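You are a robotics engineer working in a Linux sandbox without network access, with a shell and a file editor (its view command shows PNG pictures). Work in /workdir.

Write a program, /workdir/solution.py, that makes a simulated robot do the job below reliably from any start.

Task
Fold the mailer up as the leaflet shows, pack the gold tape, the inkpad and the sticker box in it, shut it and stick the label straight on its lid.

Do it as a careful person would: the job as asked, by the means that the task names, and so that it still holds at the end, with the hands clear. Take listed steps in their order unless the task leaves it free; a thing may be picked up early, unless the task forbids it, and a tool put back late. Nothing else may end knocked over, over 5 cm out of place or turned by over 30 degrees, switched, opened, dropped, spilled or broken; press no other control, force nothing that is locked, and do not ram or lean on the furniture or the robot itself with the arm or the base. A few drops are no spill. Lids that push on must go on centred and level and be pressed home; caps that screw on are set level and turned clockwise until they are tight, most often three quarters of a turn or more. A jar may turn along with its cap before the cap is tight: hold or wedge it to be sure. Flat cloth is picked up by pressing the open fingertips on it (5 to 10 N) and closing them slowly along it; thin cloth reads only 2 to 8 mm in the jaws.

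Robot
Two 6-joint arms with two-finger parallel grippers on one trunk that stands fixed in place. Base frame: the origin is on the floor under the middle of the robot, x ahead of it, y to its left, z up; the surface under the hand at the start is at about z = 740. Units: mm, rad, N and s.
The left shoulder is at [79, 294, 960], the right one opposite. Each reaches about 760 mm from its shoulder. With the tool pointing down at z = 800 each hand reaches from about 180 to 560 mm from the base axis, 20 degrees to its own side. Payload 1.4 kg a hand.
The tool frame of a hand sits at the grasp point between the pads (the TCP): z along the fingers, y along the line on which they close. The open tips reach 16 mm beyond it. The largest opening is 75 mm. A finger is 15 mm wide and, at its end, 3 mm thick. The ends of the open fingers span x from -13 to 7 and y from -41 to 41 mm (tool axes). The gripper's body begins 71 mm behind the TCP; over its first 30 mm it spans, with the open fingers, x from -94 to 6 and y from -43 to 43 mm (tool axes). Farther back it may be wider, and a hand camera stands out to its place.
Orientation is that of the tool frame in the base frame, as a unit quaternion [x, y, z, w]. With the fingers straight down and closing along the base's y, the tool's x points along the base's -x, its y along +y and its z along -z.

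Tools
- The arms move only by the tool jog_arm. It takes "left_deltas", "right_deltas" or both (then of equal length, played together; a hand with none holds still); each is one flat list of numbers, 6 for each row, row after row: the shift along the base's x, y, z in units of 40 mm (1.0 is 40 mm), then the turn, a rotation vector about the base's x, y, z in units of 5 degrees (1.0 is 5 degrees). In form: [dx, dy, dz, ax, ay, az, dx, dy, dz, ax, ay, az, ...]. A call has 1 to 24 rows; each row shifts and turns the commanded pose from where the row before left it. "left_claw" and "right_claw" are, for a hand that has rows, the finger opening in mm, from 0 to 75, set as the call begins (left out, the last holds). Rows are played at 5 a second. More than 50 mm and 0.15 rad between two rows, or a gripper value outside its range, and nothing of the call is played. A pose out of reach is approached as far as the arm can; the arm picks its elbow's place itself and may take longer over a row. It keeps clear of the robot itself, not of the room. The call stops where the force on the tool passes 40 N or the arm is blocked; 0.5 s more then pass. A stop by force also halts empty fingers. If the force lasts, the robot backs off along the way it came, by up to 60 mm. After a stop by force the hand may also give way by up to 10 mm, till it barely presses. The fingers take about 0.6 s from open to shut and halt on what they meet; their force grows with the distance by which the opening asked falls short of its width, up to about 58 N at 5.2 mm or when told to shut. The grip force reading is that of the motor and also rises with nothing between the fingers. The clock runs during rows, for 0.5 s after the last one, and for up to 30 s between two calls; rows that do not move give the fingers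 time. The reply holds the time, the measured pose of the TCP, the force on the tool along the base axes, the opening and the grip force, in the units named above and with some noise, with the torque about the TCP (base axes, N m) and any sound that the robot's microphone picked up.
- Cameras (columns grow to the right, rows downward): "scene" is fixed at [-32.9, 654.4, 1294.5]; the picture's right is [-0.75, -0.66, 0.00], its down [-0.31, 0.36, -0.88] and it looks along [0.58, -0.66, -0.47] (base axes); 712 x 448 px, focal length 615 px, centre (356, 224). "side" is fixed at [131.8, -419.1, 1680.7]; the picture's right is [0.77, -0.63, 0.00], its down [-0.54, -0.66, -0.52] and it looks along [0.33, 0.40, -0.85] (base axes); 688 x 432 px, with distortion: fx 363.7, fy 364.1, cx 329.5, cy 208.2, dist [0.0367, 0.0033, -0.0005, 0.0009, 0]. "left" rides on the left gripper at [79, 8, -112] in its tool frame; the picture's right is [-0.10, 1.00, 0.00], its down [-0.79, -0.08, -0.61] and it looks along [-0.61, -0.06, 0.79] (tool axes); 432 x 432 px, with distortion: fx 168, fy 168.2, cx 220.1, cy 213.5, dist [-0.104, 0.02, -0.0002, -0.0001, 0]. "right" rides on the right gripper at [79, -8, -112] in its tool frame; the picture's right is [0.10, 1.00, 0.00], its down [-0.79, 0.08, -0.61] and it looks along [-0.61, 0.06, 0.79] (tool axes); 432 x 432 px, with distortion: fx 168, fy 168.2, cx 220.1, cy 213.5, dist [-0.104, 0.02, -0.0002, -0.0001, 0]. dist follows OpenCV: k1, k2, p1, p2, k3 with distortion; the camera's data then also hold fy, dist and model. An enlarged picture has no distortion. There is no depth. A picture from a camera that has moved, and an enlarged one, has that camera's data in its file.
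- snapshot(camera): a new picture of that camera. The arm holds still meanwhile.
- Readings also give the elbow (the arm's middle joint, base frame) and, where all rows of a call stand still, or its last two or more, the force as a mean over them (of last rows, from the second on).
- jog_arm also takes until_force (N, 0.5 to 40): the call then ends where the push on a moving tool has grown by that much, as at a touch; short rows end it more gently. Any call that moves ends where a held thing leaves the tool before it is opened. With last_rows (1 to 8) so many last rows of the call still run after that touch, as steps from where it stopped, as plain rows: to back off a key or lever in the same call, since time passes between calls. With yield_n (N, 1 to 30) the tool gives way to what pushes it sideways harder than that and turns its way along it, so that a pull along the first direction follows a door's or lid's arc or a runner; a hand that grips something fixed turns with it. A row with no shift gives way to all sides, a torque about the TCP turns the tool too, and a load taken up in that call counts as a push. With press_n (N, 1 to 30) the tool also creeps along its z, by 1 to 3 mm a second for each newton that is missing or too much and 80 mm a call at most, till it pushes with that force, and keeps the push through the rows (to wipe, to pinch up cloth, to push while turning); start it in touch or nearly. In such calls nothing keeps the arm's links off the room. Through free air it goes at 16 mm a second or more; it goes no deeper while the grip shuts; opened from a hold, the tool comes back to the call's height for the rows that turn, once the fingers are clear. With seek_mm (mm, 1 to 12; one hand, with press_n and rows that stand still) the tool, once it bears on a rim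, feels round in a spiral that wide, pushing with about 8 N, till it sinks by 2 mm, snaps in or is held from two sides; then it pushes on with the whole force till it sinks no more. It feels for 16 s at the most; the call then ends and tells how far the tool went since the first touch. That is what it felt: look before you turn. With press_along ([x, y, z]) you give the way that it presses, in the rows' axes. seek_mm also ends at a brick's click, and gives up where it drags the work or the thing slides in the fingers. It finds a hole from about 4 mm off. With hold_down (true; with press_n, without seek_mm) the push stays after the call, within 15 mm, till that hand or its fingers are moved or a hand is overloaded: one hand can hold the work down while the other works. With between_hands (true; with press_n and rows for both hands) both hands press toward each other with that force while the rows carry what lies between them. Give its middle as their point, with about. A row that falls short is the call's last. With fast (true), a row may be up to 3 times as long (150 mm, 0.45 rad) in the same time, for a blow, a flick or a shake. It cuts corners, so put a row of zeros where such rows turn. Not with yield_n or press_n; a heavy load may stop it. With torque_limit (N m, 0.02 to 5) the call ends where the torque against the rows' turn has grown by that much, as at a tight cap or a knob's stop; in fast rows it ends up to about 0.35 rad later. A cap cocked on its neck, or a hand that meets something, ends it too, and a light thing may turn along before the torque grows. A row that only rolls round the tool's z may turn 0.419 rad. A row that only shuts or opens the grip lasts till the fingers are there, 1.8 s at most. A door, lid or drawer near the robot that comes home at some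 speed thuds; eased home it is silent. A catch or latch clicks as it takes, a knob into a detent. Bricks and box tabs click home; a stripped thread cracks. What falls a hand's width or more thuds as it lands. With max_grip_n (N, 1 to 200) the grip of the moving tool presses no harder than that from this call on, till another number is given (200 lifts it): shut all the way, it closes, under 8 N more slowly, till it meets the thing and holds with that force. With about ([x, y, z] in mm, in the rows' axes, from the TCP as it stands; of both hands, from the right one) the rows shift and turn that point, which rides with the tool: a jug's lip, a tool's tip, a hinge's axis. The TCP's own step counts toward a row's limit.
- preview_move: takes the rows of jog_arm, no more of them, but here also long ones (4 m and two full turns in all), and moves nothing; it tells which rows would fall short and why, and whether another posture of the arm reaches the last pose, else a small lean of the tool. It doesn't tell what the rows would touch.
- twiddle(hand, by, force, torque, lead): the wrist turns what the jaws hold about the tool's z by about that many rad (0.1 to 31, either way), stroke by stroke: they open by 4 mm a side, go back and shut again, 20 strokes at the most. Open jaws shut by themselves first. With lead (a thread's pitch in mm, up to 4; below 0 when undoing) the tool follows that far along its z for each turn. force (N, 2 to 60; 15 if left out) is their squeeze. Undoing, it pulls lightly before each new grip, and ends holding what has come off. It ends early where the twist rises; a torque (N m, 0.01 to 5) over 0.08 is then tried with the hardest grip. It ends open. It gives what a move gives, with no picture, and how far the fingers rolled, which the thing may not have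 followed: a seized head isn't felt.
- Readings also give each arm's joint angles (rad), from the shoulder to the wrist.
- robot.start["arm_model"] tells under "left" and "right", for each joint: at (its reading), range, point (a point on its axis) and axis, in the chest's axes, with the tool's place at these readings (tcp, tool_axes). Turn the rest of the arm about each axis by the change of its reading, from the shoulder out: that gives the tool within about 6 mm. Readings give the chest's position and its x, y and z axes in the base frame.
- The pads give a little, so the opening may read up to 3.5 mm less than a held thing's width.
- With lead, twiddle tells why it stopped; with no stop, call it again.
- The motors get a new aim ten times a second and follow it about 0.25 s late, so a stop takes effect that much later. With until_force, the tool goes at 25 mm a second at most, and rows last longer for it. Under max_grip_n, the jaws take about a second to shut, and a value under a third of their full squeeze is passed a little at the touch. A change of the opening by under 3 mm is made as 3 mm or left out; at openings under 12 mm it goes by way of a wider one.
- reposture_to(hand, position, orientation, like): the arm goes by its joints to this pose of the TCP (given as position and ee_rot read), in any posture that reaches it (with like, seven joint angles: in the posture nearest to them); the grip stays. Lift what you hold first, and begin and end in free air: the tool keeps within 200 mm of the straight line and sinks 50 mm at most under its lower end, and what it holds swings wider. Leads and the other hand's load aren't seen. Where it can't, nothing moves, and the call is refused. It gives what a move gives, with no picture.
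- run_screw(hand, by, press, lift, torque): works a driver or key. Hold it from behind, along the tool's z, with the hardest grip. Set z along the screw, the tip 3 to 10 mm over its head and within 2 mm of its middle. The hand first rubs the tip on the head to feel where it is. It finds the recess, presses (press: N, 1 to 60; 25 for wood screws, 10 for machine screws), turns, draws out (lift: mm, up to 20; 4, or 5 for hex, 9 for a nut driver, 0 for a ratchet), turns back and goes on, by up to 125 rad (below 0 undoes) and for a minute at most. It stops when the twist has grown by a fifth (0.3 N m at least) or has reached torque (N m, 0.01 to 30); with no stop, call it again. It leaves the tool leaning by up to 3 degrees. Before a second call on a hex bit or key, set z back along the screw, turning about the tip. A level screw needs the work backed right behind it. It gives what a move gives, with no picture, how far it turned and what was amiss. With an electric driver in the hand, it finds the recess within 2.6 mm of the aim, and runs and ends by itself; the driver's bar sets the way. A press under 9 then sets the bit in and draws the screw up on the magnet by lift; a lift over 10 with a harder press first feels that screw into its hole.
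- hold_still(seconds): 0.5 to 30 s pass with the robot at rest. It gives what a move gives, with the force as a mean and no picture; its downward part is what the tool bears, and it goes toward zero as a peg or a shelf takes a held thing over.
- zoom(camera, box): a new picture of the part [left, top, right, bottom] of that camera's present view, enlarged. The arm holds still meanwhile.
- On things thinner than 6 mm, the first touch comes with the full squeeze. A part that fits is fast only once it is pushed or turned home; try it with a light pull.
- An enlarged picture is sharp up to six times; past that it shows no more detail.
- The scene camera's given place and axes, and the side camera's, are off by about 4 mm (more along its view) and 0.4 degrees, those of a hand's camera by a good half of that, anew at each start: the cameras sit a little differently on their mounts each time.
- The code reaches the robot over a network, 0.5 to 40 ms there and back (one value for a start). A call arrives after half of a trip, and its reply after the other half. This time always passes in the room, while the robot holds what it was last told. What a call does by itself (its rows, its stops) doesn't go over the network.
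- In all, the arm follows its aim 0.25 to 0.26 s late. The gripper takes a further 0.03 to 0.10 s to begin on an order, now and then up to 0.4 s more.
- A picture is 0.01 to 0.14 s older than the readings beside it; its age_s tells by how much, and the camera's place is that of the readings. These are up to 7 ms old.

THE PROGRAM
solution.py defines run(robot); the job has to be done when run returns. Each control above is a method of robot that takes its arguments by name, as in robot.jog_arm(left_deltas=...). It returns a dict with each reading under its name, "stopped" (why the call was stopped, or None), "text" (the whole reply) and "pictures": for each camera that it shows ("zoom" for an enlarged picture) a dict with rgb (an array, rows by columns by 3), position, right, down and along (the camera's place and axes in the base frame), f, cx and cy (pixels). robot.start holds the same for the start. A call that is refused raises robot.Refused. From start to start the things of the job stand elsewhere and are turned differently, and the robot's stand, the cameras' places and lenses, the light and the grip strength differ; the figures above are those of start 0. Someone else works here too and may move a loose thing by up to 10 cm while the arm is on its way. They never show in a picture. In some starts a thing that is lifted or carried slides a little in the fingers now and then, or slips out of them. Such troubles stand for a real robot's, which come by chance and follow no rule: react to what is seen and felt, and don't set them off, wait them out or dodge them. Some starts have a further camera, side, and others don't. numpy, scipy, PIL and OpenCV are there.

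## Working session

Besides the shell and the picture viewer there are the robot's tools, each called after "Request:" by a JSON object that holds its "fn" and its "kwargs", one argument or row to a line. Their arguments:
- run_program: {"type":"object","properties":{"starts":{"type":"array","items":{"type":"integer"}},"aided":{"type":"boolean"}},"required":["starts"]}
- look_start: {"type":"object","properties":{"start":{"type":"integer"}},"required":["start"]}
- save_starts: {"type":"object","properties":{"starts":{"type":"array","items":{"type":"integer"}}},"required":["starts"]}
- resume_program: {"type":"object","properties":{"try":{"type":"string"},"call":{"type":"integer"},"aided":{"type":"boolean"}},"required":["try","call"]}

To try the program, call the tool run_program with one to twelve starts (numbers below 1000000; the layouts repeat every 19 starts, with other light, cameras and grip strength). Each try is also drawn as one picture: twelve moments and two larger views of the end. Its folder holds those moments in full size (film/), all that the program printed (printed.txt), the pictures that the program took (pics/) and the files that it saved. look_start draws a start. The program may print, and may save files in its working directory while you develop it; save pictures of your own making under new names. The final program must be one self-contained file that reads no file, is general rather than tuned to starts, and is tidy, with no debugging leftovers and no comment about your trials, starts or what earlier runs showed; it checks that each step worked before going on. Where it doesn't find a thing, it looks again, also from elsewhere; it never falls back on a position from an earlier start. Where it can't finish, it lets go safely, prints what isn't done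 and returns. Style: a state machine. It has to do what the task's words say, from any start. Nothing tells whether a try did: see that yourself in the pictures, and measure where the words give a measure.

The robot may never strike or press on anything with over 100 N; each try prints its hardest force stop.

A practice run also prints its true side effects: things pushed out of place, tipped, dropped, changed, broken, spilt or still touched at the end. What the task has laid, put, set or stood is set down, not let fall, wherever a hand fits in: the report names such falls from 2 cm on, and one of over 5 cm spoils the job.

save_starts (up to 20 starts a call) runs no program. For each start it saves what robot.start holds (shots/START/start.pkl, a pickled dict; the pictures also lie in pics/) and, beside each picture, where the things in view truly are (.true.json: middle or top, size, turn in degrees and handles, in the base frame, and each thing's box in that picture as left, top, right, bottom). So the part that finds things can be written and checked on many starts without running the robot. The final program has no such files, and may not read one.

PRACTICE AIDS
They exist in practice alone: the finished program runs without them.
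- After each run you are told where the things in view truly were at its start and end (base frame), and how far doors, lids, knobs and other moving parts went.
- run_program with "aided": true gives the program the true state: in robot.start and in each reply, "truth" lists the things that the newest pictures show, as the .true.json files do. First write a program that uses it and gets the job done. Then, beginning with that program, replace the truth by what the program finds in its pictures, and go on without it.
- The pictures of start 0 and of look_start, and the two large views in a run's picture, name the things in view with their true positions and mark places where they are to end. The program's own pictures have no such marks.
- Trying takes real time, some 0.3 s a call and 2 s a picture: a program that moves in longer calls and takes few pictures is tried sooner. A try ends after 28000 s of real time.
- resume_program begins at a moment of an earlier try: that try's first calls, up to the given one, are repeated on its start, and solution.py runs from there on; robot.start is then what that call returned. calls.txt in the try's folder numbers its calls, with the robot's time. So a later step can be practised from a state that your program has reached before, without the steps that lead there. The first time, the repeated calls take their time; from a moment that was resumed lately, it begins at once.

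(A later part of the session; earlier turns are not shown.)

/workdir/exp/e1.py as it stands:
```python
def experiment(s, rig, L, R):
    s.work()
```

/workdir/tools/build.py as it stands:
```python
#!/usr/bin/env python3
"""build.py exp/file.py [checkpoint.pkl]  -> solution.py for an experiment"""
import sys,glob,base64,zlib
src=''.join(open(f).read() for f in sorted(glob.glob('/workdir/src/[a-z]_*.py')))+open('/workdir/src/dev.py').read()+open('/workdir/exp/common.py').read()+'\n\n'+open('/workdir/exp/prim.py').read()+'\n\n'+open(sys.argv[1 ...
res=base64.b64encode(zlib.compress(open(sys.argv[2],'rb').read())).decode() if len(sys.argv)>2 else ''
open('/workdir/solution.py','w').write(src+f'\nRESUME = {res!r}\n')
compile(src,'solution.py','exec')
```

```bash
cd /workdir && ls runs | tail -5 && wc -l src/*.py && cat tools/drys.sh tools/dsum.sh tools/final.py
```

```text
102_start110
102_start112
102_start96
102_start97
102_start99
   146 src/a_base.py
   338 src/b_arm.py
   106 src/c_card.py
   452 src/d_sight.py
    74 src/dev.py
   290 src/e_room.py
   253 src/f_skill.py
   222 src/g_bench.py
   501 src/h_job.py
   499 src/i_finish.py
    89 src/j_main.py
  2970 total
#!/bin/bash
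# drys.sh layouts...: dry runs, two at a time, filtered
F='gauge\|^lies\|^touch down\|^back [0-9]\|^plan hover\|^expect\|^shove plan\|^gauge\|^peel lag\|^[a-z ]* width'
echo $@ | tr ' ' '\n' | xargs -P2 -I{} sh -c "/workdir/tools/dry.py {} > /tmp/dry_{} 2>&1"
for i in $@; do echo "== $i"; grep -v "$F" /tmp/dry_$i | cut -c1-200 | awk '!s[$0]++' | head -${N:-22} | tr '\n' '|'; echo; done
#!/bin/bash
# dsum.sh layouts: summary of the last dry runs
for i in $@; do echo -n "L$i shoves $(grep -c '^expect' /tmp/dry_$i): "; grep -o "near other [^r]*r[^r]*\]\|near other left[^r]*\|plan plan[^|]*room.*\|place \[.*\|place None.*\|TROUBLE.*\|dry done.*\|Traceback.*" /tmp/dry_$i | cut -c1-90 | awk '!s[$0]++' | sed 's/plan plan_//' | tr '\n' '|'; echo; done
#!/usr/bin/env python3
"""final.py [out] -> the stripped program"""
import glob,sys
src=''.join(open(f).read() for f in sorted(glob.glob('/workdir/src/[a-z]_*.py')))
src=''.join(l for l in src.splitlines(True) if not l.rstrip().endswith('#DEV'))
compile(src,'solution.py','exec');open(sys.argv[1] if sys.argv[1:] else '/workdir/solution.py','w').write(src)
```

```bash
cd /workdir && tools/build.py exp/e1.py && (timeout 570 tools/drys.sh 13 9 >/dev/null; tools/dsum.sh 13 9)
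```

```text
L13 shoves 0: place [430,50,0] 5.0|place [430,20,0] 4.2|place [430,50,0] 3.8|place [480,20,40] 4.1|place [430,20,0] 4.9|grip r [66,25] room -0 other arm 3|place [430,50,0] 4.5|dry done 887 s; cpu 80|
L9 shoves 11: hold r [103,30,-110,37] room -3 aim 1|shove r [89.6,15] room -1 trunk 2|shove r [90.9,-16] room -1 trunk 2|place [405,50,0] 5.7|place [405,20,0] 4.5|place [380,110,12] 2.2|place [405,20,40] 5.8|place [405,20,0] 5.0|dabs l [-60,24] room -2 other arm 1|place [405,20,0] 4.7|near other right [ 5. 14.]|dry done 1068 s; cpu 259|
```

```bash
cd /workdir && cat src/h_job.py
```

```text
# ---------------------------------------------------------------- the job

HOLD = 12                       # N with which the mailer is held down by its front wall


def strip_of(arm):
    return [arm.name + " " + part for part in ("outer", "top", "inner")]


def ears_of(arm):
    return [arm.name + " " + part for part in ("front ear", "back ear")]


class Folding(Bench):
    """The steps that make a box of the blank."""

    @staticmethod
    def check_grip(arm):
        if arm.width < 1:
            raise Trouble("the card is not in the jaws")

    def check_angle(self, name, least):
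        if self.mailer.angle(name) < least:
            raise Trouble("the crease of the %s stays at %.0f degrees" % (name, self.mailer.angle(name)))

    def front_key(self, arm, y, out, angle, tilt=0, push=(0, 0, 0), width=CARD):
        """The hand astride the front wall, with the wall and the floor at some angles."""
        angles = {"front": angle, "floor": tilt}
        t = self.pose(arm, self.spot(arm, "front", angles, -83, y), -90, 0, out, pitch=angle + tilt - 90)
        return Key(t, width, self.toward(arm, push), angles)

    def plan_hoist(self, arm, tilt, steps=7):
        """Takes the front wall's raised edge and lifts the floor by it, as nearly upright as the arms' reach allows."""
        top, slope = np.interp(self.belief["place"][0], (425, 470), (82, 62)), tilt + self.mailer.angle("front")

        def keys_for(y, out, angle):
            aside = max(0, 51 * np.sin((angle - slope) * DEG) - 31) * arm.side
            t = self.front_key(arm, y, out, angle - tilt, tilt).frame
            keys = [Key(t @ frame([0, -aside, 10 - back]), 75, angles={"floor": tilt}) for back in (40, 0)]
            for share, up in zip(np.linspace(0, 1, steps), np.linspace(3, top, steps)):
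                push = 4 * (share > 0) * vec(np.sin(up * DEG), 0, np.cos(up * DEG))
                keys.append(self.front_key(arm, y, out, angle + share * (top + 13 - angle) - up, up, push, 0))
            return keys

        return self.room.choose(arm, keys_for, around((45, 12, 1, 2), (25, 6, 2, 2), (62, 5, 1, 3)), ("front",))

    def plan_raising(self, arm):
        works = [self.plan_flick(arm, 11), self.plan_flick(arm), self.plan_hoist(arm, 12)]
        nearer = np.interp(self.belief["place"][0], (425, 470), (0, 12))
        stances = around((103 - nearer, 4, 1, 2), (15, 15, 2, 3), (-90 + nearer, 10, 2, 2), (31, 6, 2, 2))
        return self.plan_hold(works, 70 - 2 * nearer, 20, stances)

    def is_creased(self):
        return self.mailer.angle("back") > 24

    def well_placed(self):
        """Whether the blank faces the robot, with room on the board for a fingertip in front of it."""
        board, (x, _, yaw) = self.room.blocks["board"], self.belief["place"]
        edge = carry(inverse(board.frame) @ self.mailer.frame, [-102.3, 50, 0])[0] + board.half[0]
        log('placed', self.belief["place"], 'edge %.0f' % edge)  #DEV
        return abs(wrapped(yaw, 360)) < 16 and edge > 6 and 345 < x < 482 and merit_of(self.plan_raising, self.left) > -4.5

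    def goal(self):
        """A place on the board, about before the robot's middle, all round which the blank could be raised."""
        board, merits = self.room.blocks["board"].frame, []
        x, y, _ = carry(inverse(board), [400, 0, 0])
        x, ys = np.clip(x, -66, max(-7, x - 43)), np.arange(-52, 39, 18)
        for t in (board @ frame([x + 10, across, 0]) for across in ys):
            with self.mailer.supposing({"place": (*t[:2, 3], heading(t) / DEG)}):
                merits.append(np.clip(merit_of(self.plan_raising, self.left), -10, 0))
        log('goal', vec(*merits))  #DEV
        return board @ frame([x, ys[1 + np.argmax(np.convolve(merits, [1, 2, 1], "valid") - abs(ys[1:-1] - y) / 15)], 6])

    def arrange(self):
        """Pushes the blank round till it faces the robot, within good reach."""
        course = None
        for _ in range(14):
            if self.is_creased() or self.well_placed():
                return
            course = course or Course(self.room, self.goal())
            self.shove(course)
        raise Trouble("the blank does not come into place")

    def seize(self, plan):
        """Closes the jaws on the edge of the front wall."""
        self.reach(plan)
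        self.rig.settle(plan.arm, within=2.5, tries=2)
        self.follow(plan, plan.keys[1:2], 60)
        self.follow(plan, plan.keys[2:3], 15, 2)
        self.check_grip(plan.arm)
        return plan

    def hoist(self, arm, other):
        """With the other hand holding the back wall down, lifts the floor so that the crease between them takes a set."""
        self.approach(lambda: self.plan_flick(arm))
        self.hold(self.approach(lambda: self.plan_raising(arm), arm))
        self.look(arm, scene=False)
        self.flick(arm)
        self.mailer.expect("floor", 13, 6)
        self.mailer.expect("back", 0, 0.5)
        self.look(arm, scene=False)
        plan = self.seize(self.plan_hoist(arm, self.mailer.angle("floor")))
        log('hoist', plan.option)  #DEV
        self.follow(plan, plan.keys[3:], 70, 1)
        self.robot.hold_still(seconds=5)
        self.follow(plan, [key._replace(push=0 * Z) for key in plan.keys[:1:-1] if key.angles["floor"] > 32], 90)
        self.mailer.expect("floor", 40, 6)
        self.stand_by(other)
        self.follow(plan, self.crank(plan, (45, 30), (68, 12)), 70)
        self.mailer.expect("back", 0.65 * (plan.keys[-1].angles["floor"] - 9), 8)
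        return plan

    def crank(self, plan, *angles):
        """Keys for a hand that holds the front wall, each given by the angles of that and of the floor."""
        return [self.front_key(plan.arm, *plan.option[:2], front, floor, vec(-1, 0, -3) * (floor <= 0), 0) for front, floor in angles]

    def raise_walls(self):
        """Gets hold of the front wall and works the creases of that and of the back wall loose."""
        arm, other = self.rig.arms
        self.stand_by(other)
        if self.is_creased():
            self.gauge_front(arm, other)
            plan = self.seize(self.plan_hoist(arm, 0, 1))
        else:
            plan = self.hoist(arm, other)
        self.follow(plan, self.crank(plan, (85, 0), (100, -1)), 25, 1)
        self.mailer.expect("floor", 0, 1)
        self.mailer.expect("front", 95, 4)
        self.belief.loosen("lid", 3)
        self.look(other, arm, slid=10)
        self.check_grip(arm)
        with self.mailer.supposing({"front": 70}):
            place = self.place_for(self.plan_walls)[0]
        self.belief.reset("place", place, 2)
        self.follow(plan, self.crank(plan, (100, -1), (112, -1)), 50)
        self.robot.hold_still(seconds=4)
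        self.rig.move(arm, self.crank(plan, (70, 0))[0].frame, speed=60, push=0 * Z)
        self.ungrip(arm, 50, 70)
        self.mailer.expect("front", 65, 8)
        self.stand_by(arm)
        self.look(arm, other, slid=8)

    def gauge_front(self, *arms):
        return self.gauge(["front"], [-65, 0, 35], arms, 110)

    def plan_front(self, arm):
        return self.plan_bend(arm, "front", (-90, 35), 230, [(-45, 15, 33)])

    def plan_back(self, arm, upright=92, cranks=4):
        """Sweeps the lid upright by its wing, grips that and cranks the back wall over."""
        start = self.mailer.angle("back")

        def keys_for(out, x, most):
            def key(angle, width, push=(0, 0, 0), away=0):
                cock = max(0, 92 - angle)
                point = self.spot(arm, "back", {"back": angle}, x, 100)
                t = self.pose(arm, point, -90, 0, out, pitch=90 - angle - cock)
                aside = (196 - x) * np.sin(cock * DEG) - width / 2 + away if width else 0
                return Key(t @ frame(arm.side * aside * Y), width, self.toward(arm, push), {"back": min(angle, LIMIT)})

            keys = [key(start, 75, away=10)] + [key(a, 75) for a in np.linspace(start, upright, 4)] + [key(upright, 0)]
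            keys.insert(0, keys[0]._replace(frame=shifted(keys[0].frame, self.toward(arm, (0, 45, 15)))))
            return keys + [key(a, 0, (-1, 0, -4)) for a in np.linspace(105, most, cranks)]

        return self.room.choose(arm, keys_for, around((30, 5, 1, 4), (172, 10, 2, 0), (143, 7, 3, 0)), ("lid", "flap", arm.name + " wing"), enough=4)

    def hold_for_front(self, plan):
        return self.plan_hold([plan], 26, 22, around((24, 4, 1, 1), (35, 12, 3, 2), (-100, 10, 1, 4), (41, 5, 3, 1)))

    def hold_for_back(self, plan):
        sweep = plan._replace(keys=plan.keys[:7], shapes=plan.shapes[:7])
        return self.plan_hold([sweep], 30, 14, around((-5, 5, 1, 1), (69, 9, 5, 1), (-90, 15, 1, 1), (35, 6, 3, 1)))

    def plan_walls(self):
        return [self.hold_for_front(self.plan_front(self.left)), self.hold_for_back(self.plan_back(self.left))]

    def plan_overbend(self, arm):
        """Presses on the back wall while that leans over the floor."""
        def keys_for(y, yaw, out):
            t = self.against(self.pose(arm, self.spot(arm, "back", {}, 94, y, 0), yaw, 0, out), 0, "back", {})[0]
            return [Key(shifted(t, up * Z), 0, self.toward(arm, push * vec(-0.34, 0, -0.94))) for up, push in ((20, 0), (0, 0), (0, 16))]

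        options = around((50, 8, 2, 3), (-70, 20, 2, 2), (15, 5, 2, 3))
        return self.room.choose(arm, keys_for, options, ("back", "lid"), self.room.other(arm))

    def set_front(self):
        """Overbends the front wall, so that it stays upright."""
        arm, other = self.rig.arms
        self.gauge_front(arm, other)
        if self.room.wary:
            self.make_room(self.plan_walls, -3)
        plan = self.approach(lambda: self.plan_front(arm))
        self.hold(self.hold_for_front(plan))
        self.look(arm, scene=False)
        plan = self.plan_front(arm)
        self.reach(plan)
        force = self.bend(plan, "front", 146, 18)
        self.rig.withdraw(arm, 40)
        for hand in self.rig.arms:
            self.mailer.expect(hand.name + " front ear", -12, 8)
        self.look(arm, slid=3)
        if not self.gauge_front(arm) and force < 4:
            raise Trouble("the finger has missed the front wall")
        self.check_angle("front", 73)

    def set_back(self):
        """Overbends the back wall, so that it stays upright."""
        arm, other = self.rig.arms
        if self.room.wary:
            self.make_room(lambda: [self.hold_for_back(self.plan_back(arm))], -3)
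        plan = self.plan_back(arm)
        self.reach(plan)
        self.let_go(other)
        self.hold(self.hold_for_back(plan))
        self.follow(plan, plan.keys[1:6], 70, 1)
        self.follow(plan, plan.keys[6:7], 45, 2)
        self.let_go(other)
        self.mailer.expect("back", 92, 4)
        self.stand_by(other)
        self.follow(plan, plan.keys[7:], 70, 1)
        self.mailer.expect("back", 135, 5)
        self.mailer.expect("lid", 8, 4)
        self.look(other, slid=6)
        self.check_angle("back", 105)
        over = self.plan_overbend(other)
        self.reach(over)
        self.follow(over, over.keys[1:2], 30)
        self.rig.press(other, over.keys[2].push, rows=6)
        self.robot.hold_still(seconds=7)
        self.S('overbent', other)  #DEV
        self.stand_by(other)
        self.follow(plan, [key._replace(push=0.5 * key.push) for key in plan.keys[-2:6:-1]], 50)
        self.rig.grip(arm, 75, 6)
        self.rig.withdraw(arm, 70)
        for name, angle, spread in (("back", 86, 6), ("lid", 0, 4), ("left back ear", -10, 10), ("right back ear", -10, 10)):
            self.mailer.expect(name, angle, spread)
        self.look(other, arm, slid=10)
        self.check_angle("back", 74)

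    def place_for(self, plan_works, yaw=0):
        """A place of the mailer that suits some pieces of work, and the space that they take up there."""
        places = around((405, 25, 4, 3), (20, 30, 5, 7), (yaw, 12, 1, 1))
        between = [(cost + 1, place + (0, 15, 0)) for cost, place in places]
        place = self.room.best_place(plan_works, sorted(places + between, key=lambda option: option[0]))
        with self.mailer.supposing({"place": place}):
            return place, sum((work.shapes for work in plan_works()), [])

    def plan_grip(self, arm, others, place=None):
        """A grip on the front wall, clear of other shapes. Given a place, it is taken here and kept there, where its keys lie."""
        angle, held, boxed = self.mailer.angle("front"), 91 if self.latched else 87, len(self.latched) == 2

        def keys_for(y, out):
            key = self.front_key(arm, y, out, angle, width=36)
            keys = [key._replace(frame=key.frame @ frame(-45 * Z)), key, key._replace(width=0),
                    self.front_key(arm, y, out, held, 0, (0, 0, -HOLD), 0)]
            if not boxed:                                       # tipping the floor lets a finger get under a side strip
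                keys.append(self.front_key(arm, y, out, held - 8, 8 if self.latched else 11, (0, 0, 1), 0))
            return keys

        options = [(cost, option) for cost, option in around((50, 8, 2, 2), (35, 5, 5, 2) if boxed else (25, 5, 3, 4))
                   if place is None or self.room.spare(arm, keys_for(*option)[:2], ("front",))[0] > -3]
        with self.mailer.supposing({} if place is None else {"place": place}):
            return self.room.choose(arm, keys_for, options, ("front",), others, enough=5)

    def with_grip(self, *works):
        """Some pieces of work of one hand, along with the other hand's grip on the front wall."""
        grip = self.plan_grip(self.rig.other(works[0].arm), sum((work.shapes for work in works), []))
        return [*works, grip._replace(shapes=[])]

    def grip_front(self, arm, place, others=()):
        """Grips the front wall, slides the mailer to a place and holds it down there, clear of some other shapes."""
        if others and merit_of(self.plan_grip, arm, others, place) < -2:    # no one grip suits both places
            self.slide(arm, place)
            self.look(arm, slid=4)
        now, plan = self.mailer.frame, self.plan_grip(arm, others, place)
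        with self.mailer.supposing({"place": place}):
            keys = [key._replace(frame=now @ inverse(self.mailer.frame) @ key.frame) for key in plan.keys[:3]]
        if min(map(self.room.other(arm)[0].apart, self.room.spare(arm, keys)[1] + plan.shapes)) < 8:
            self.park(self.rig.other(arm))
        self.reach(plan._replace(keys=keys))
        self.follow(plan, keys[1:2], 60)
        self.follow(plan, keys[2:], 60, 3)
        self.check_grip(arm)
        try:
            self.follow(plan, plan.keys[2:3], 50)
        finally:
            self.mailer.moved(arm.hand() @ inverse(keys[2].frame) @ now, 3)
        self.follow(plan, [plan.keys[3]._replace(push=-2 * Z)], 15)
        self.rig.press(arm, plan.keys[3].push)
        self.belief.reset("place", place, [2, 2, 1])
        self.mailer.expect("front", min(plan.keys[3].angles["front"], 90), 2)
        return plan

    def slide(self, arm, place):
        angle = self.mailer.angle("front")
        self.grip_front(arm, place)
        self.ungrip(arm)
        self.mailer.expect("front", angle, 3)

    def make_room(self, plan_works, least, arm=None, yaw=0):
        """Slides the mailer, by default with the nearer hand, unless some pieces of work have enough room where it is."""
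        with suppress(Trouble):
            if min(work.merit for work in plan_works()) > least:
                return
        arm = arm or (self.left if self.belief["place"][1] > 0 else self.right)
        self.stand_by(self.rig.other(arm))
        self.slide(arm, self.place_for(plan_works, yaw)[0])
        self.stand_by(arm)
        self.look(*self.rig.arms, slid=5)

    def ungrip(self, arm, width=36, away=55):
        if arm.push.any():
            self.rig.press(arm, np.zeros(3), rows=2)
        self.rig.grip(arm, width)
        self.rig.withdraw(arm, away)

    def plan_ear(self, arm, which):
        name = "%s %s ear" % (arm.name, which)
        if which == "front":
            return self.plan_bend(arm, name, (-75, 119), 55, [(-5, 3, 31), (52, 5, 32), (58, 4, 31)])
        return self.plan_bend(arm, name, (74, 120), 55, [(21, 3, 36), (50, 12, 35), (72, 17, 34), (60, 30, 39)])

    def fold_ear(self, arm, which, force):
        plan = self.plan_ear(arm, which)
        self.reach(plan)
        self.bend(plan, "%s %s ear" % (arm.name, which), 115 + 5 * force, force)
        self.rig.withdraw(arm, 45)

    def side_key(self, arm, x, back, y, z, width, out=0, push=(0, 0, 0), angles=(90, 90, 90)):
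        """The hand at a side wall, its jaws closing across that."""
        t = self.pose(arm, vec(x, y, z), 0, 0, out) @ frame(axes=turn(-back * DEG * Y))
        return Key(t, width, self.toward(arm, push), dict(zip(strip_of(arm), angles)))

    def plan_sweep(self, arm):
        """Gets under a side strip and sweeps it up and over the ears."""
        strip = strip_of(arm)

        def keys_for(x, first, back):
            keys = [self.side_key(arm, x, first, y, z, 0, 44, angles=(a, 0, 0)) for y, z, a in ((214, 16, 0), (208, 4, 0), (186, 4, 6))]
            for a, b, out, width in ((15, 0, 44, 0), (30, 0, 41, 0), (50, 0, 34, 0), (70, 0, 25, 0), (90, 0, 17, 0),
                                     (91, 22, 14, 28), (91, 46, 14, 56), (91, 70, 17, 56), (91, 92, 20, 56)):
                angles = dict(zip(strip, (a, b, 0)))
                _, y, z = self.spot(arm, strip[2], angles, x, 176, 0)
                way = min(a + 1.3 * b, 175) * DEG
                key = self.side_key(arm, x, np.interp(a, (15, 90), (first, back)), y, z, width, out,
                                    (2.3 if b else 1.3) * vec(0, -np.sin(way), np.cos(way)), (a, b, 0))
                keys.append(key._replace(frame=self.against(key.frame, 0, strip[2], angles)[0] @ frame(arm.side * width / 2 * Y)))
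            return keys + [self.side_key(arm, x, back, 74, 44, 40, 19, (0, -0.5, -2.5), (90, 80, 20)),
                           self.side_key(arm, x, back, 82, 40, 22, 12, (0, 0, -4), (90, 80, 45))]

        return self.room.choose(arm, keys_for, around((-14, 6, 2, 1), (12, 7, 1, 2), (24, 4, 2, 3)), ("board", *strip, *ears_of(arm)), enough=5)

    def plan_latch(self, arm):
        """Pushes the inner wall down with the open fingers, pinches it home and rocks its tab into the slot."""
        def keys_for(x, back):
            keys = [self.side_key(arm, x, back, *rest) for rest in (
                (82, 41, 22, 12, (0, 0, -4), (90, 88, 35)), (83, 30, 22, 5, (0, 0, -4), (90, 90, 55)),
                (80, 12, 30, 0, (0, 0, -1), (90, 90, 62)), (87.6, 13, 0))]
            corner = carry(self.mailer.frame, [0, arm.side * 90, 52])
            return keys + [keys[-1]._replace(frame=about(corner, self.toward(arm, X) * arm.side * rock * DEG) @ keys[-1].frame,
                                             push=-10 * Z) for rock in (0, 10, 21)]

        return self.room.choose(arm, keys_for, around((-14, 6, 2, 1), (24, 4, 2, 3)),
                                ("board", "floor", *strip_of(arm), *ears_of(arm)), enough=3)

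    def seat(self, arm):
        """Presses on top of a side wall, so that its tab goes all the way in."""
        def keys_for(x, out, back):
            return [Key(self.pose(arm, vec(x, 87, z), -90, back, out), 24, -push * Z) for z, push in ((68, 0), (55, 1), (52, 16))]

        plan = self.room.choose(arm, keys_for, around((-8, 6, 2, 1), (0, 5, 1, 2), (0, 4, 0, 2)), (*strip_of(arm), *ears_of(arm)),
                                self.room.other(arm), enough=5)
        self.reach(plan)
        self.rig.settle(arm, within=1.5, tries=2)
        self.follow(plan, plan.keys[1:2], 25)
        self.follow(plan, plan.keys[2:], 4, 5)
        self.S('seated', arm)  #DEV
        self.let_go(arm)

    def gauge(self, names, point, arms, radius=75):
        """Measures the angles of some panels in enlarged pictures of a point of the mailer. Tells whether all were seen."""
        views, seen = [self.close_up(arm.name, carry(self.mailer.frame, point), radius) for arm in arms], True
        self.before(views)  #DEV
        for name in names:
            angle, merit = self.mailer.gauge(views, name, -44 if "ear" in name else 0, 124)
            if merit > 0.06:
                self.mailer.expect(name, angle, 3)
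            else:
                seen = False
            log('#%d gauge' % self.robot.n, name, angle, '%.2f' % merit, 'true', truth_of(sum(self.robot.truths[-4:], []))[1].get(name))  #DEV
        return seen

    def fold_ears(self, arm):
        """With the other hand holding the front wall, bends both ears of one side in."""
        def plan_works():
            with self.mailer.supposing(dict.fromkeys(ears_of(arm), 88)):
                works = [self.plan_sweep(arm), self.plan_latch(arm)._replace(shapes=[])]
            return self.with_grip(*works, self.plan_ear(arm, "back"), self.plan_ear(arm, "front"))

        other = self.rig.other(arm)
        self.stand_by(arm)
        self.look(arm, scene=False)
        self.gauge(ears_of(arm), [0, arm.side * 100, 35], [arm], 100)
        self.holder = self.grip_front(other, *self.place_for(plan_works))
        self.reach(self.plan_ear(arm, "back"))
        self.look(arm, other, slid=4)
        for force in (5, 6.5, 8):
            slack = [which for which in ("back", "front") if self.mailer.angle("%s %s ear" % (arm.name, which)) < 78]
            if not slack:
                break
            for which in slack:
                self.fold_ear(arm, which, force)
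            self.belief.loosen("back", 8)
            self.look(arm, other, slid=5)
            if not self.gauge(ears_of(arm), [0, arm.side * 95, 35], [arm]):
                raise Trouble("an ear is not where it should be")
        for name in ears_of(arm):
            self.check_angle(name, 70)
        if not self.latched:                                    # bending its ear has pushed the back wall outward
            plan = self.plan_back(arm, 100, 0)
            self.reach(plan)
            self.follow(plan, plan.keys[1:6], 70, 3)
            self.S('righted', arm)  #DEV
            self.follow(plan, plan.keys[3:4], 30)
            self.rig.withdraw(arm, 60)
            self.mailer.expect("back", 86, 4)

    def roll(self, arm):
        """Raises a side wall and rolls its inner wall over the ears."""
        other, holder = self.rig.other(arm), self.holder
        plan = self.plan_sweep(arm)
        self.reach(plan)
        self.follow(holder, holder.keys[4:], 30, 1)
        self.follow(plan, plan.keys[1:3], 30)
        self.S('under', arm)  #DEV
        self.follow(holder, [holder.keys[3]._replace(push=0 * Z)], 30)
        self.rig.press(other, -HOLD * Z)
        self.mailer.expect(arm.name + " outer", 5, 3)
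        self.look(other, slid=4)
        plan = self.plan_sweep(arm)
        self.follow(plan, plan.keys[3:8], 50)
        self.follow(plan, plan.keys[8:12], 35, 1)
        self.S('astride', arm)  #DEV
        self.follow(plan, plan.keys[12:13], 20, 1)
        self.S('D', arm)  #DEV
        self.follow(plan, plan.keys[13:], 20, 12)
        self.S('E', arm)  #DEV
        for name, angle, spread in zip(strip_of(arm), (89, 92 if self.latched else 70, 40), (3, 8, 14)):
            self.mailer.expect(name, angle, spread)
        for name in ears_of(arm):
            self.mailer.expect(name, 90, 0.5)
        self.ungrip(other)
        self.look(other, slid=6)
        log('back %.0f front %.0f' % (self.mailer.angle("back"), self.mailer.angle("front")))  #DEV
        if self.latched or self.mailer.angle("back") > 80:
            self.stand_by(other)
        else:
            prop = self.plan_back(other, 97, 0)
            self.reach(prop)
            self.follow(prop, prop.keys[1:6], 70)
            self.follow(prop, prop.keys[6:7], 45, 2)
            self.mailer.expect("back", 90, 3)
            self.belief.loosen("lid", 2)
            self.look(arm, slid=4)

    def latch(self, arm):
        """Locks the tab of a rolled side wall in its slot."""
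        other = self.rig.other(arm)
        plan, clicks = self.plan_latch(arm), self.rig.clicks
        self.follow(plan, plan.keys[:2], 20, 8)
        self.S('forked', arm)  #DEV
        if gap(arm.hand(), arm.goal())[0] > 14:
            raise Trouble("the inner wall does not go down")
        for attempt in range(3):
            self.follow(plan, [plan.keys[2]._replace(frame=plan.keys[2 + bool(attempt)].frame)], 30, max_grip_n=200)
            self.follow(plan, plan.keys[3:4], 20, 3)
            self.S('pinched', arm)  #DEV
            self.follow(plan, plan.keys[4:], 35, 2, max_grip_n=22 + 6 * attempt)
            self.S('rocked', arm)  #DEV
            self.rig.press(arm, np.zeros(3), rest=1)
            if self.rig.clicks > clicks:
                break
        self.rig.grip(arm, 50, max_grip_n=200)
        self.rig.move(arm, arm.goal() @ frame(-10 * Z), shifted(plan.keys[3].frame @ frame(-55 * Z), 10 * Z), speed=70)
        for name, angle in zip((*strip_of(arm), "front", "back"), (89.5, 88, 92, 88, 88)):
            self.mailer.expect(name, angle, 1.5)
        self.look(arm, slid=5)
        self.seat(arm)
        if not other.claw:
            self.ungrip(other, 60, 60)
        self.stand_by(arm)
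        self.look(arm, other, slid=10)
        if self.rig.clicks == clicks:
            raise Trouble("the tab has not clicked")
        self.latched.append(arm.name)
        for name in (*strip_of(arm), *ears_of(arm)):
            self.mailer.lock(name, 89.5)
        for name in ("front", "back"):
            self.mailer.lock(name, 89)
```

```bash
cd /workdir && tools/build.py exp/e1.py && cp -r src bak/src_103
```

```text
(no output)
```

Request:
{"fn": "run_program", "kwargs": {
  "starts": [114,115,116,118,122,123,124,126,127,131,132,129],
  "aided": true
}}

```text
start 114: the program ran to its end; ended at 1258 s after 653 calls; force stops 0; side effects: none; picture: runs/103_start114/film.png
truly, at the start (base frame, mm): mailer middle [474.0, -51.0, 753.0], turned -84.0 degrees; gold tape middle [622.0, 376.0, 760.0], turned 85.0 degrees; mailer inside top [478.0, -51.0, 755.0], turned -84.0 degrees; inkpad middle [671.0, 239.0, 760.0], turned -163.0 degrees; sticker box middle [672.0, 169.0, 760.0], turned 176.0 degrees; label middle [552.0, -280.0, 827.0], turned -89.0 degrees; mailer left inner wall middle [457.0, 122.0, 753.0], turned to -0.0 degrees (shut 90.0, open 0.0); mailer left front ear middle [388.0, 51.0, 753.0], turned to -0.0 degrees (shut 90.0, open 0.0); mailer left wall top middle [460.0, 94.0, 753.0], turned to -0.0 degrees (shut 90.0, open 0.0); mailer left outer wall middle [462.0, 65.0, 753.0], turned to 0.0 degrees (shut 90.0, open 0.0); mailer left back ear middle [538.0, 65.0, 753.0], turned to 0.0 degrees (shut 90.0, open 0.0); blue project board middle [516.0, 10.0, 746.0], turned -89.0 degrees; mailer front wall middle [397.0, -58.0, 753.0], turned to 0.0 degrees (shut 90.0, open 0.0); mailer left lid wing middle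 [617.0, 61.0, 753.0], turned to 0.0 degrees (shut 90.0, open 0.0); mailer right front ear middle [409.0, -167.0, 753.0], turned to -0.0 degrees (shut 90.0, open 0.0); mailer right inner wall middle [490.0, -224.0, 753.0], turned to -0.0 degrees (shut 90.0, open 0.0)
truly, at the end (base frame, mm): mailer middle [432.0, -13.0, 753.0], turned -92.0 degrees; gold tape middle [432.0, 35.0, 763.0], turned 2.0 degrees; mailer inside top [436.0, -13.0, 755.0], turned -92.0 degrees; inkpad middle [429.0, -63.0, 763.0], turned 87.0 degrees; sticker box middle [428.0, -17.0, 763.0], turned 88.0 degrees; label middle [435.0, -9.0, 804.0], turned -92.0 degrees; mailer right wall top middle [429.0, -101.0, 805.0], turned to 89.7 degrees (shut 90.0, open 0.0); mailer left wall top middle [436.0, 74.0, 804.0], turned to 91.6 degrees (shut 90.0, open 0.0); mailer left front ear middle [406.0, 75.0, 778.0], turned to 89.4 degrees (shut 90.0, open 0.0); mailer right front ear middle [399.0, -100.0, 778.0], turned to 89.4 degrees (shut 90.0, open 0.0); mailer left outer wall middle [436.0, 78.0, 779.0], turned to 89.4 degrees (shut 90.0, open 0.0); mailer right outer wall middle [429.0, -104.0, 779.0], turned to 89.4 degrees (shut 90.0, open 0.0); mailer right lid wing middle [429.0, -93.0, 784.0], turned to 88.7 degrees (shut 90.0, open 0.0); mailer left inner wall middle [435.0, 71.0, 780.0], turned to 87.6 degrees (shut 90.0, open 0.0); mailer right inner wall middle [429.0, -97.0, 780.0], turned to 89.5 degrees (shut 90.0, open 0.0); mailer left lid wing middle [436.0, 66.0, 784.0], turned to 90.5 degrees (shut 90.0, open 0.0)
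truly, parts that move: mailer left inner wall turns from 90 (shut) to 0 (open) degrees: -0 at the start, -0 to 111 on the way, 87.6 at the end; mailer left front ear turns from 90 (shut) to 0 (open) degrees: -0 at the start, -13.4 to 149.4 on the way, 89.4 at the end; mailer left wall top turns from 90 (shut) to 0 (open) degrees: -0 at the start, -0 to 97.5 on the way, 91.6 at the end; mailer left outer wall turns from 90 (shut) to 0 (open) degrees: 0 at the start, 0 to 90.5 on the way, 89.4 at the end; mailer left back ear turns from 90 (shut) to 0 (open) degrees: 0 at the start, -21.9 to 137.7 on the way, 89.4 at the end; mailer front wall turns from 90 (shut) to 0 (open) degrees: 0 at the start, 0 to 141 on the way, 89.2 at the end; mailer left lid wing turns from 90 (shut) to 0 (open) degrees: 0 at the start, -0.9 to 152.9 on the way, 90.5 at the end; mailer right front ear turns from 90 (shut) to 0 (open) degrees: -0 at the start, -13.4 to 152.5 on the way, 89.4 at the end

start 115: the program ran to its end; ended at 1532 s after 819 calls; force stops 0; side effects: none; picture: runs/103_start115/film.png
truly, at the start (base frame, mm): mailer middle [554.0, 4.0, 753.0], turned 65.0 degrees; gold tape middle [442.0, 327.0, 760.0], turned -55.0 degrees; mailer inside top [550.0, 6.0, 755.0], turned 65.0 degrees; inkpad middle [641.0, 362.0, 760.0], turned -141.0 degrees; sticker box middle [535.0, 409.0, 760.0], turned -59.0 degrees; label middle [552.0, -266.0, 827.0], turned -86.0 degrees; mailer left lid wing middle [374.0, -21.0, 753.0], turned to 0.0 degrees (shut 90.0, open 0.0); mailer tuck flap middle [350.0, 98.0, 753.0], turned to -0.0 degrees (shut 90.0, open 0.0); mailer left back ear middle [439.0, -64.0, 753.0], turned to 0.0 degrees (shut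 90.0, open 0.0); mailer lid middle [415.0, 68.0, 753.0], turned to -0.0 degrees (shut 90.0, open 0.0); mailer back wall middle [484.0, 36.0, 753.0], turned to -0.0 degrees (shut 90.0, open 0.0); mailer left wall top middle [493.0, -128.0, 753.0], turned to -0.0 degrees (shut 90.0, open 0.0); mailer left inner wall middle [481.0, -153.0, 753.0], turned to -0.0 degrees (shut 90.0, open 0.0); mailer left outer wall middle [505.0, -102.0, 753.0], turned to 0.0 degrees (shut 90.0, open 0.0); blue project board middle [500.0, 21.0, 746.0], turned -86.0 degrees; mailer right lid wing middle [455.0, 157.0, 753.0], turned to 0.0 degrees (shut 90.0, open 0.0)
truly, at the end (base frame, mm): mailer middle [410.0, 29.0, 753.0], turned -93.0 degrees; mailer inside top [414.0, 29.0, 755.0], turned -93.0 degrees; inkpad middle [407.0, -21.0, 763.0], turned 87.0 degrees; label middle [412.0, 30.0, 804.0], turned -92.0 degrees; mailer left wall top middle [414.0, 117.0, 804.0], turned to 90.5 degrees (shut 90.0, open 0.0); mailer right wall top middle [406.0, -58.0, 805.0], turned to 89.9 degrees (shut 90.0, open 0.0); mailer left front ear middle [385.0, 118.0, 778.0], turned to 89.4 degrees (shut 90.0, open 0.0); mailer right front ear middle [377.0, -57.0, 778.0], turned to 89.4 degrees (shut 90.0, open 0.0); mailer left outer wall middle [414.0, 120.0, 779.0], turned to 89.4 degrees (shut 90.0, open 0.0); mailer right outer wall middle [406.0, -62.0, 779.0], turned to 89.4 degrees (shut 90.0, open 0.0); mailer left lid wing middle [414.0, 109.0, 784.0], turned to 89.2 degrees (shut 90.0, open 0.0); mailer left inner wall middle [414.0, 113.0, 780.0], turned to 88.7 degrees (shut 90.0, open 0.0); mailer right lid wing middle [407.0, -50.0, 784.0], turned to 88.8 degrees (shut 90.0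, open 0.0); mailer right inner wall middle [406.0, -54.0, 780.0], turned to 89.3 degrees (shut 90.0, open 0.0); mailer left back ear middle [443.0, 116.0, 777.0], turned to 89.4 degrees (shut 90.0, open 0.0); mailer right back ear middle [435.0, -59.0, 777.0], turned to 89.4 degrees (shut 90.0, open 0.0)
truly, parts that move: mailer left lid wing turns from 90 (shut) to 0 (open) degrees: 0 at the start, -0.6 to 151 on the way, 89.2 at the end; mailer tuck flap turns from 90 (shut) to 0 (open) degrees: -0 at the start, -0.7 to 123.7 on the way, 88 at the end; mailer left back ear turns from 90 (shut) to 0 (open) degrees: 0 at the start, -21.6 to 137.1 on the way, 89.4 at the end; mailer lid turns from 90 (shut) to 0 (open) degrees: -0 at the start, -4.4 to 91.5 on the way, 91.5 at the end; mailer back wall turns from 90 (shut) to 0 (open) degrees: -0 at the start, -0 to 147.4 on the way, 91.2 at the end; mailer left wall top turns from 90 (shut) to 0 (open) degrees: -0 at the start, -0 to 98.3 on the way, 90.5 at the end; mailer left inner wall turns from 90 (shut) to 0 (open) degrees: -0 at the start, -0 to 109.9 on the way, 88.7 at the end; mailer left outer wall turns from 90 (shut) to 0 (open) degrees: 0 at the start, 0 to 90.5 on the way, 89.4 at the end
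right wing: the crease of the right wing stays at 76 degrees

start 116: the program ran to its end; ended at 1668 s after 898 calls; force stops 0; side effects: none; picture: runs/103_start116/film.png
truly, at the start (base frame, mm): mailer middle [472.0, 7.0, 753.0], turned 121.0 degrees; gold tape middle [533.0, 352.0, 760.0], turned 145.0 degrees; mailer inside top [469.0, 5.0, 755.0], turned 121.0 degrees; inkpad middle [352.0, 238.0, 760.0], turned 103.0 degrees; sticker box middle [523.0, 244.0, 760.0], turned 146.0 degrees; label middle [426.0, -300.0, 827.0], turned -91.0 degrees; mailer tuck flap middle [280.0, -108.0, 753.0], turned to -0.0 degrees (shut 90.0, open 0.0); mailer lid middle [342.0, -72.0, 753.0], turned to -0.0 degrees (shut 90.0, open 0.0); mailer right lid wing middle [291.0, 12.0, 753.0], turned to 0.0 degrees (shut 90.0, open 0.0); mailer right inner wall middle [384.0, 155.0, 753.0], turned to -0.0 degrees (shut 90.0, open 0.0); mailer right wall top middle [398.0, 131.0, 753.0], turned to -0.0 degrees (shut 90.0, open 0.0); mailer right back ear middle [351.0, 62.0, 753.0], turned to 0.0 degrees (shut 90.0, open 0.0); mailer right outer wall middle [413.0, 107.0, 753.0], turned to 0.0 degrees (shut 90.0, open 0.0); mailer back wall middle [406.0, -33.0, 753.0], turned to -0.0 degrees (shut 90.0, open 0.0); mailer left lid wing middle [391.0, -156.0, 753.0], turned to 0.0 degrees (shut 90.0, open 0.0); blue project board middle [398.0, -10.0, 746.0], turned -91.0 degrees
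truly, at the end (base frame, mm): mailer middle [406.0, 58.0, 753.0], turned -92.0 degrees; gold tape middle [402.0, 11.0, 763.0], turned 53.0 degrees; mailer inside top [410.0, 58.0, 755.0], turned -92.0 degrees; inkpad middle [403.0, 53.0, 763.0], turned -2.0 degrees; sticker box middle [402.0, 101.0, 763.0], turned 89.0 degrees; label middle [404.0, 57.0, 804.0], turned -92.0 degrees; mailer left wall top middle [409.0, 146.0, 804.0], turned to 91.9 degrees (shut 90.0, open 0.0); mailer right wall top middle [403.0, -30.0, 805.0], turned to 90.3 degrees (shut 90.0, open 0.0); mailer left front ear middle [380.0, 147.0, 778.0], turned to 89.4 degrees (shut 90.0, open 0.0); mailer right front ear middle [373.0, -28.0, 778.0], turned to 89.4 degrees (shut 90.0, open 0.0); mailer left outer wall middle [409.0, 149.0, 779.0], turned to 89.4 degrees (shut 90.0, open 0.0); mailer right outer wall middle [403.0, -33.0, 779.0], turned to 89.4 degrees (shut 90.0, open 0.0); mailer left lid wing middle [409.0, 138.0, 784.0], turned to 88.7 degrees (shut 90.0, open 0.0); mailer left inner wall middle [409.0, 142.0, 780.0], turned to 87.3 degrees (shut 90.0, open 0.0); mailer right inner wall middle [403.0, -26.0, 780.0], turned to 88.9 degrees (shut 90.0, open 0.0); mailer right lid wing middle [404.0, -22.0, 784.0], turned to 89.1 degrees (shut 90.0, open 0.0)
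truly, parts that move: mailer tuck flap turns from 90 (shut) to 0 (open) degrees: -0 at the start, -2.4 to 123.6 on the way, 88 at the end; mailer lid turns from 90 (shut) to 0 (open) degrees: -0 at the start, -5 to 91.5 on the way, 91.5 at the end; mailer right lid wing turns from 90 (shut) to 0 (open) degrees: 0 at the start, 0 to 149.4 on the way, 89.1 at the end; mailer right inner wall turns from 90 (shut) to 0 (open) degrees: -0 at the start, -0 to 109.7 on the way, 88.9 at the end; mailer right wall top turns from 90 (shut) to 0 (open) degrees: -0 at the start, -0 to 98.2 on the way, 90.3 at the end; mailer right back ear turns from 90 (shut) to 0 (open) degrees: 0 at the start, -30 to 138.2 on the way, 89.4 at the end; mailer right outer wall turns from 90 (shut) to 0 (open) degrees: 0 at the start, 0 to 90.5 on the way, 89.4 at the end; mailer back wall turns from 90 (shut) to 0 (open) degrees: -0 at the start, -0 to 148.8 on the way, 91.2 at the end
first good: the gold tape has slipped out of the fingers
first good: the gold tape has slipped out of the fingers
right wing: the crease of the right wing stays at 76 degrees

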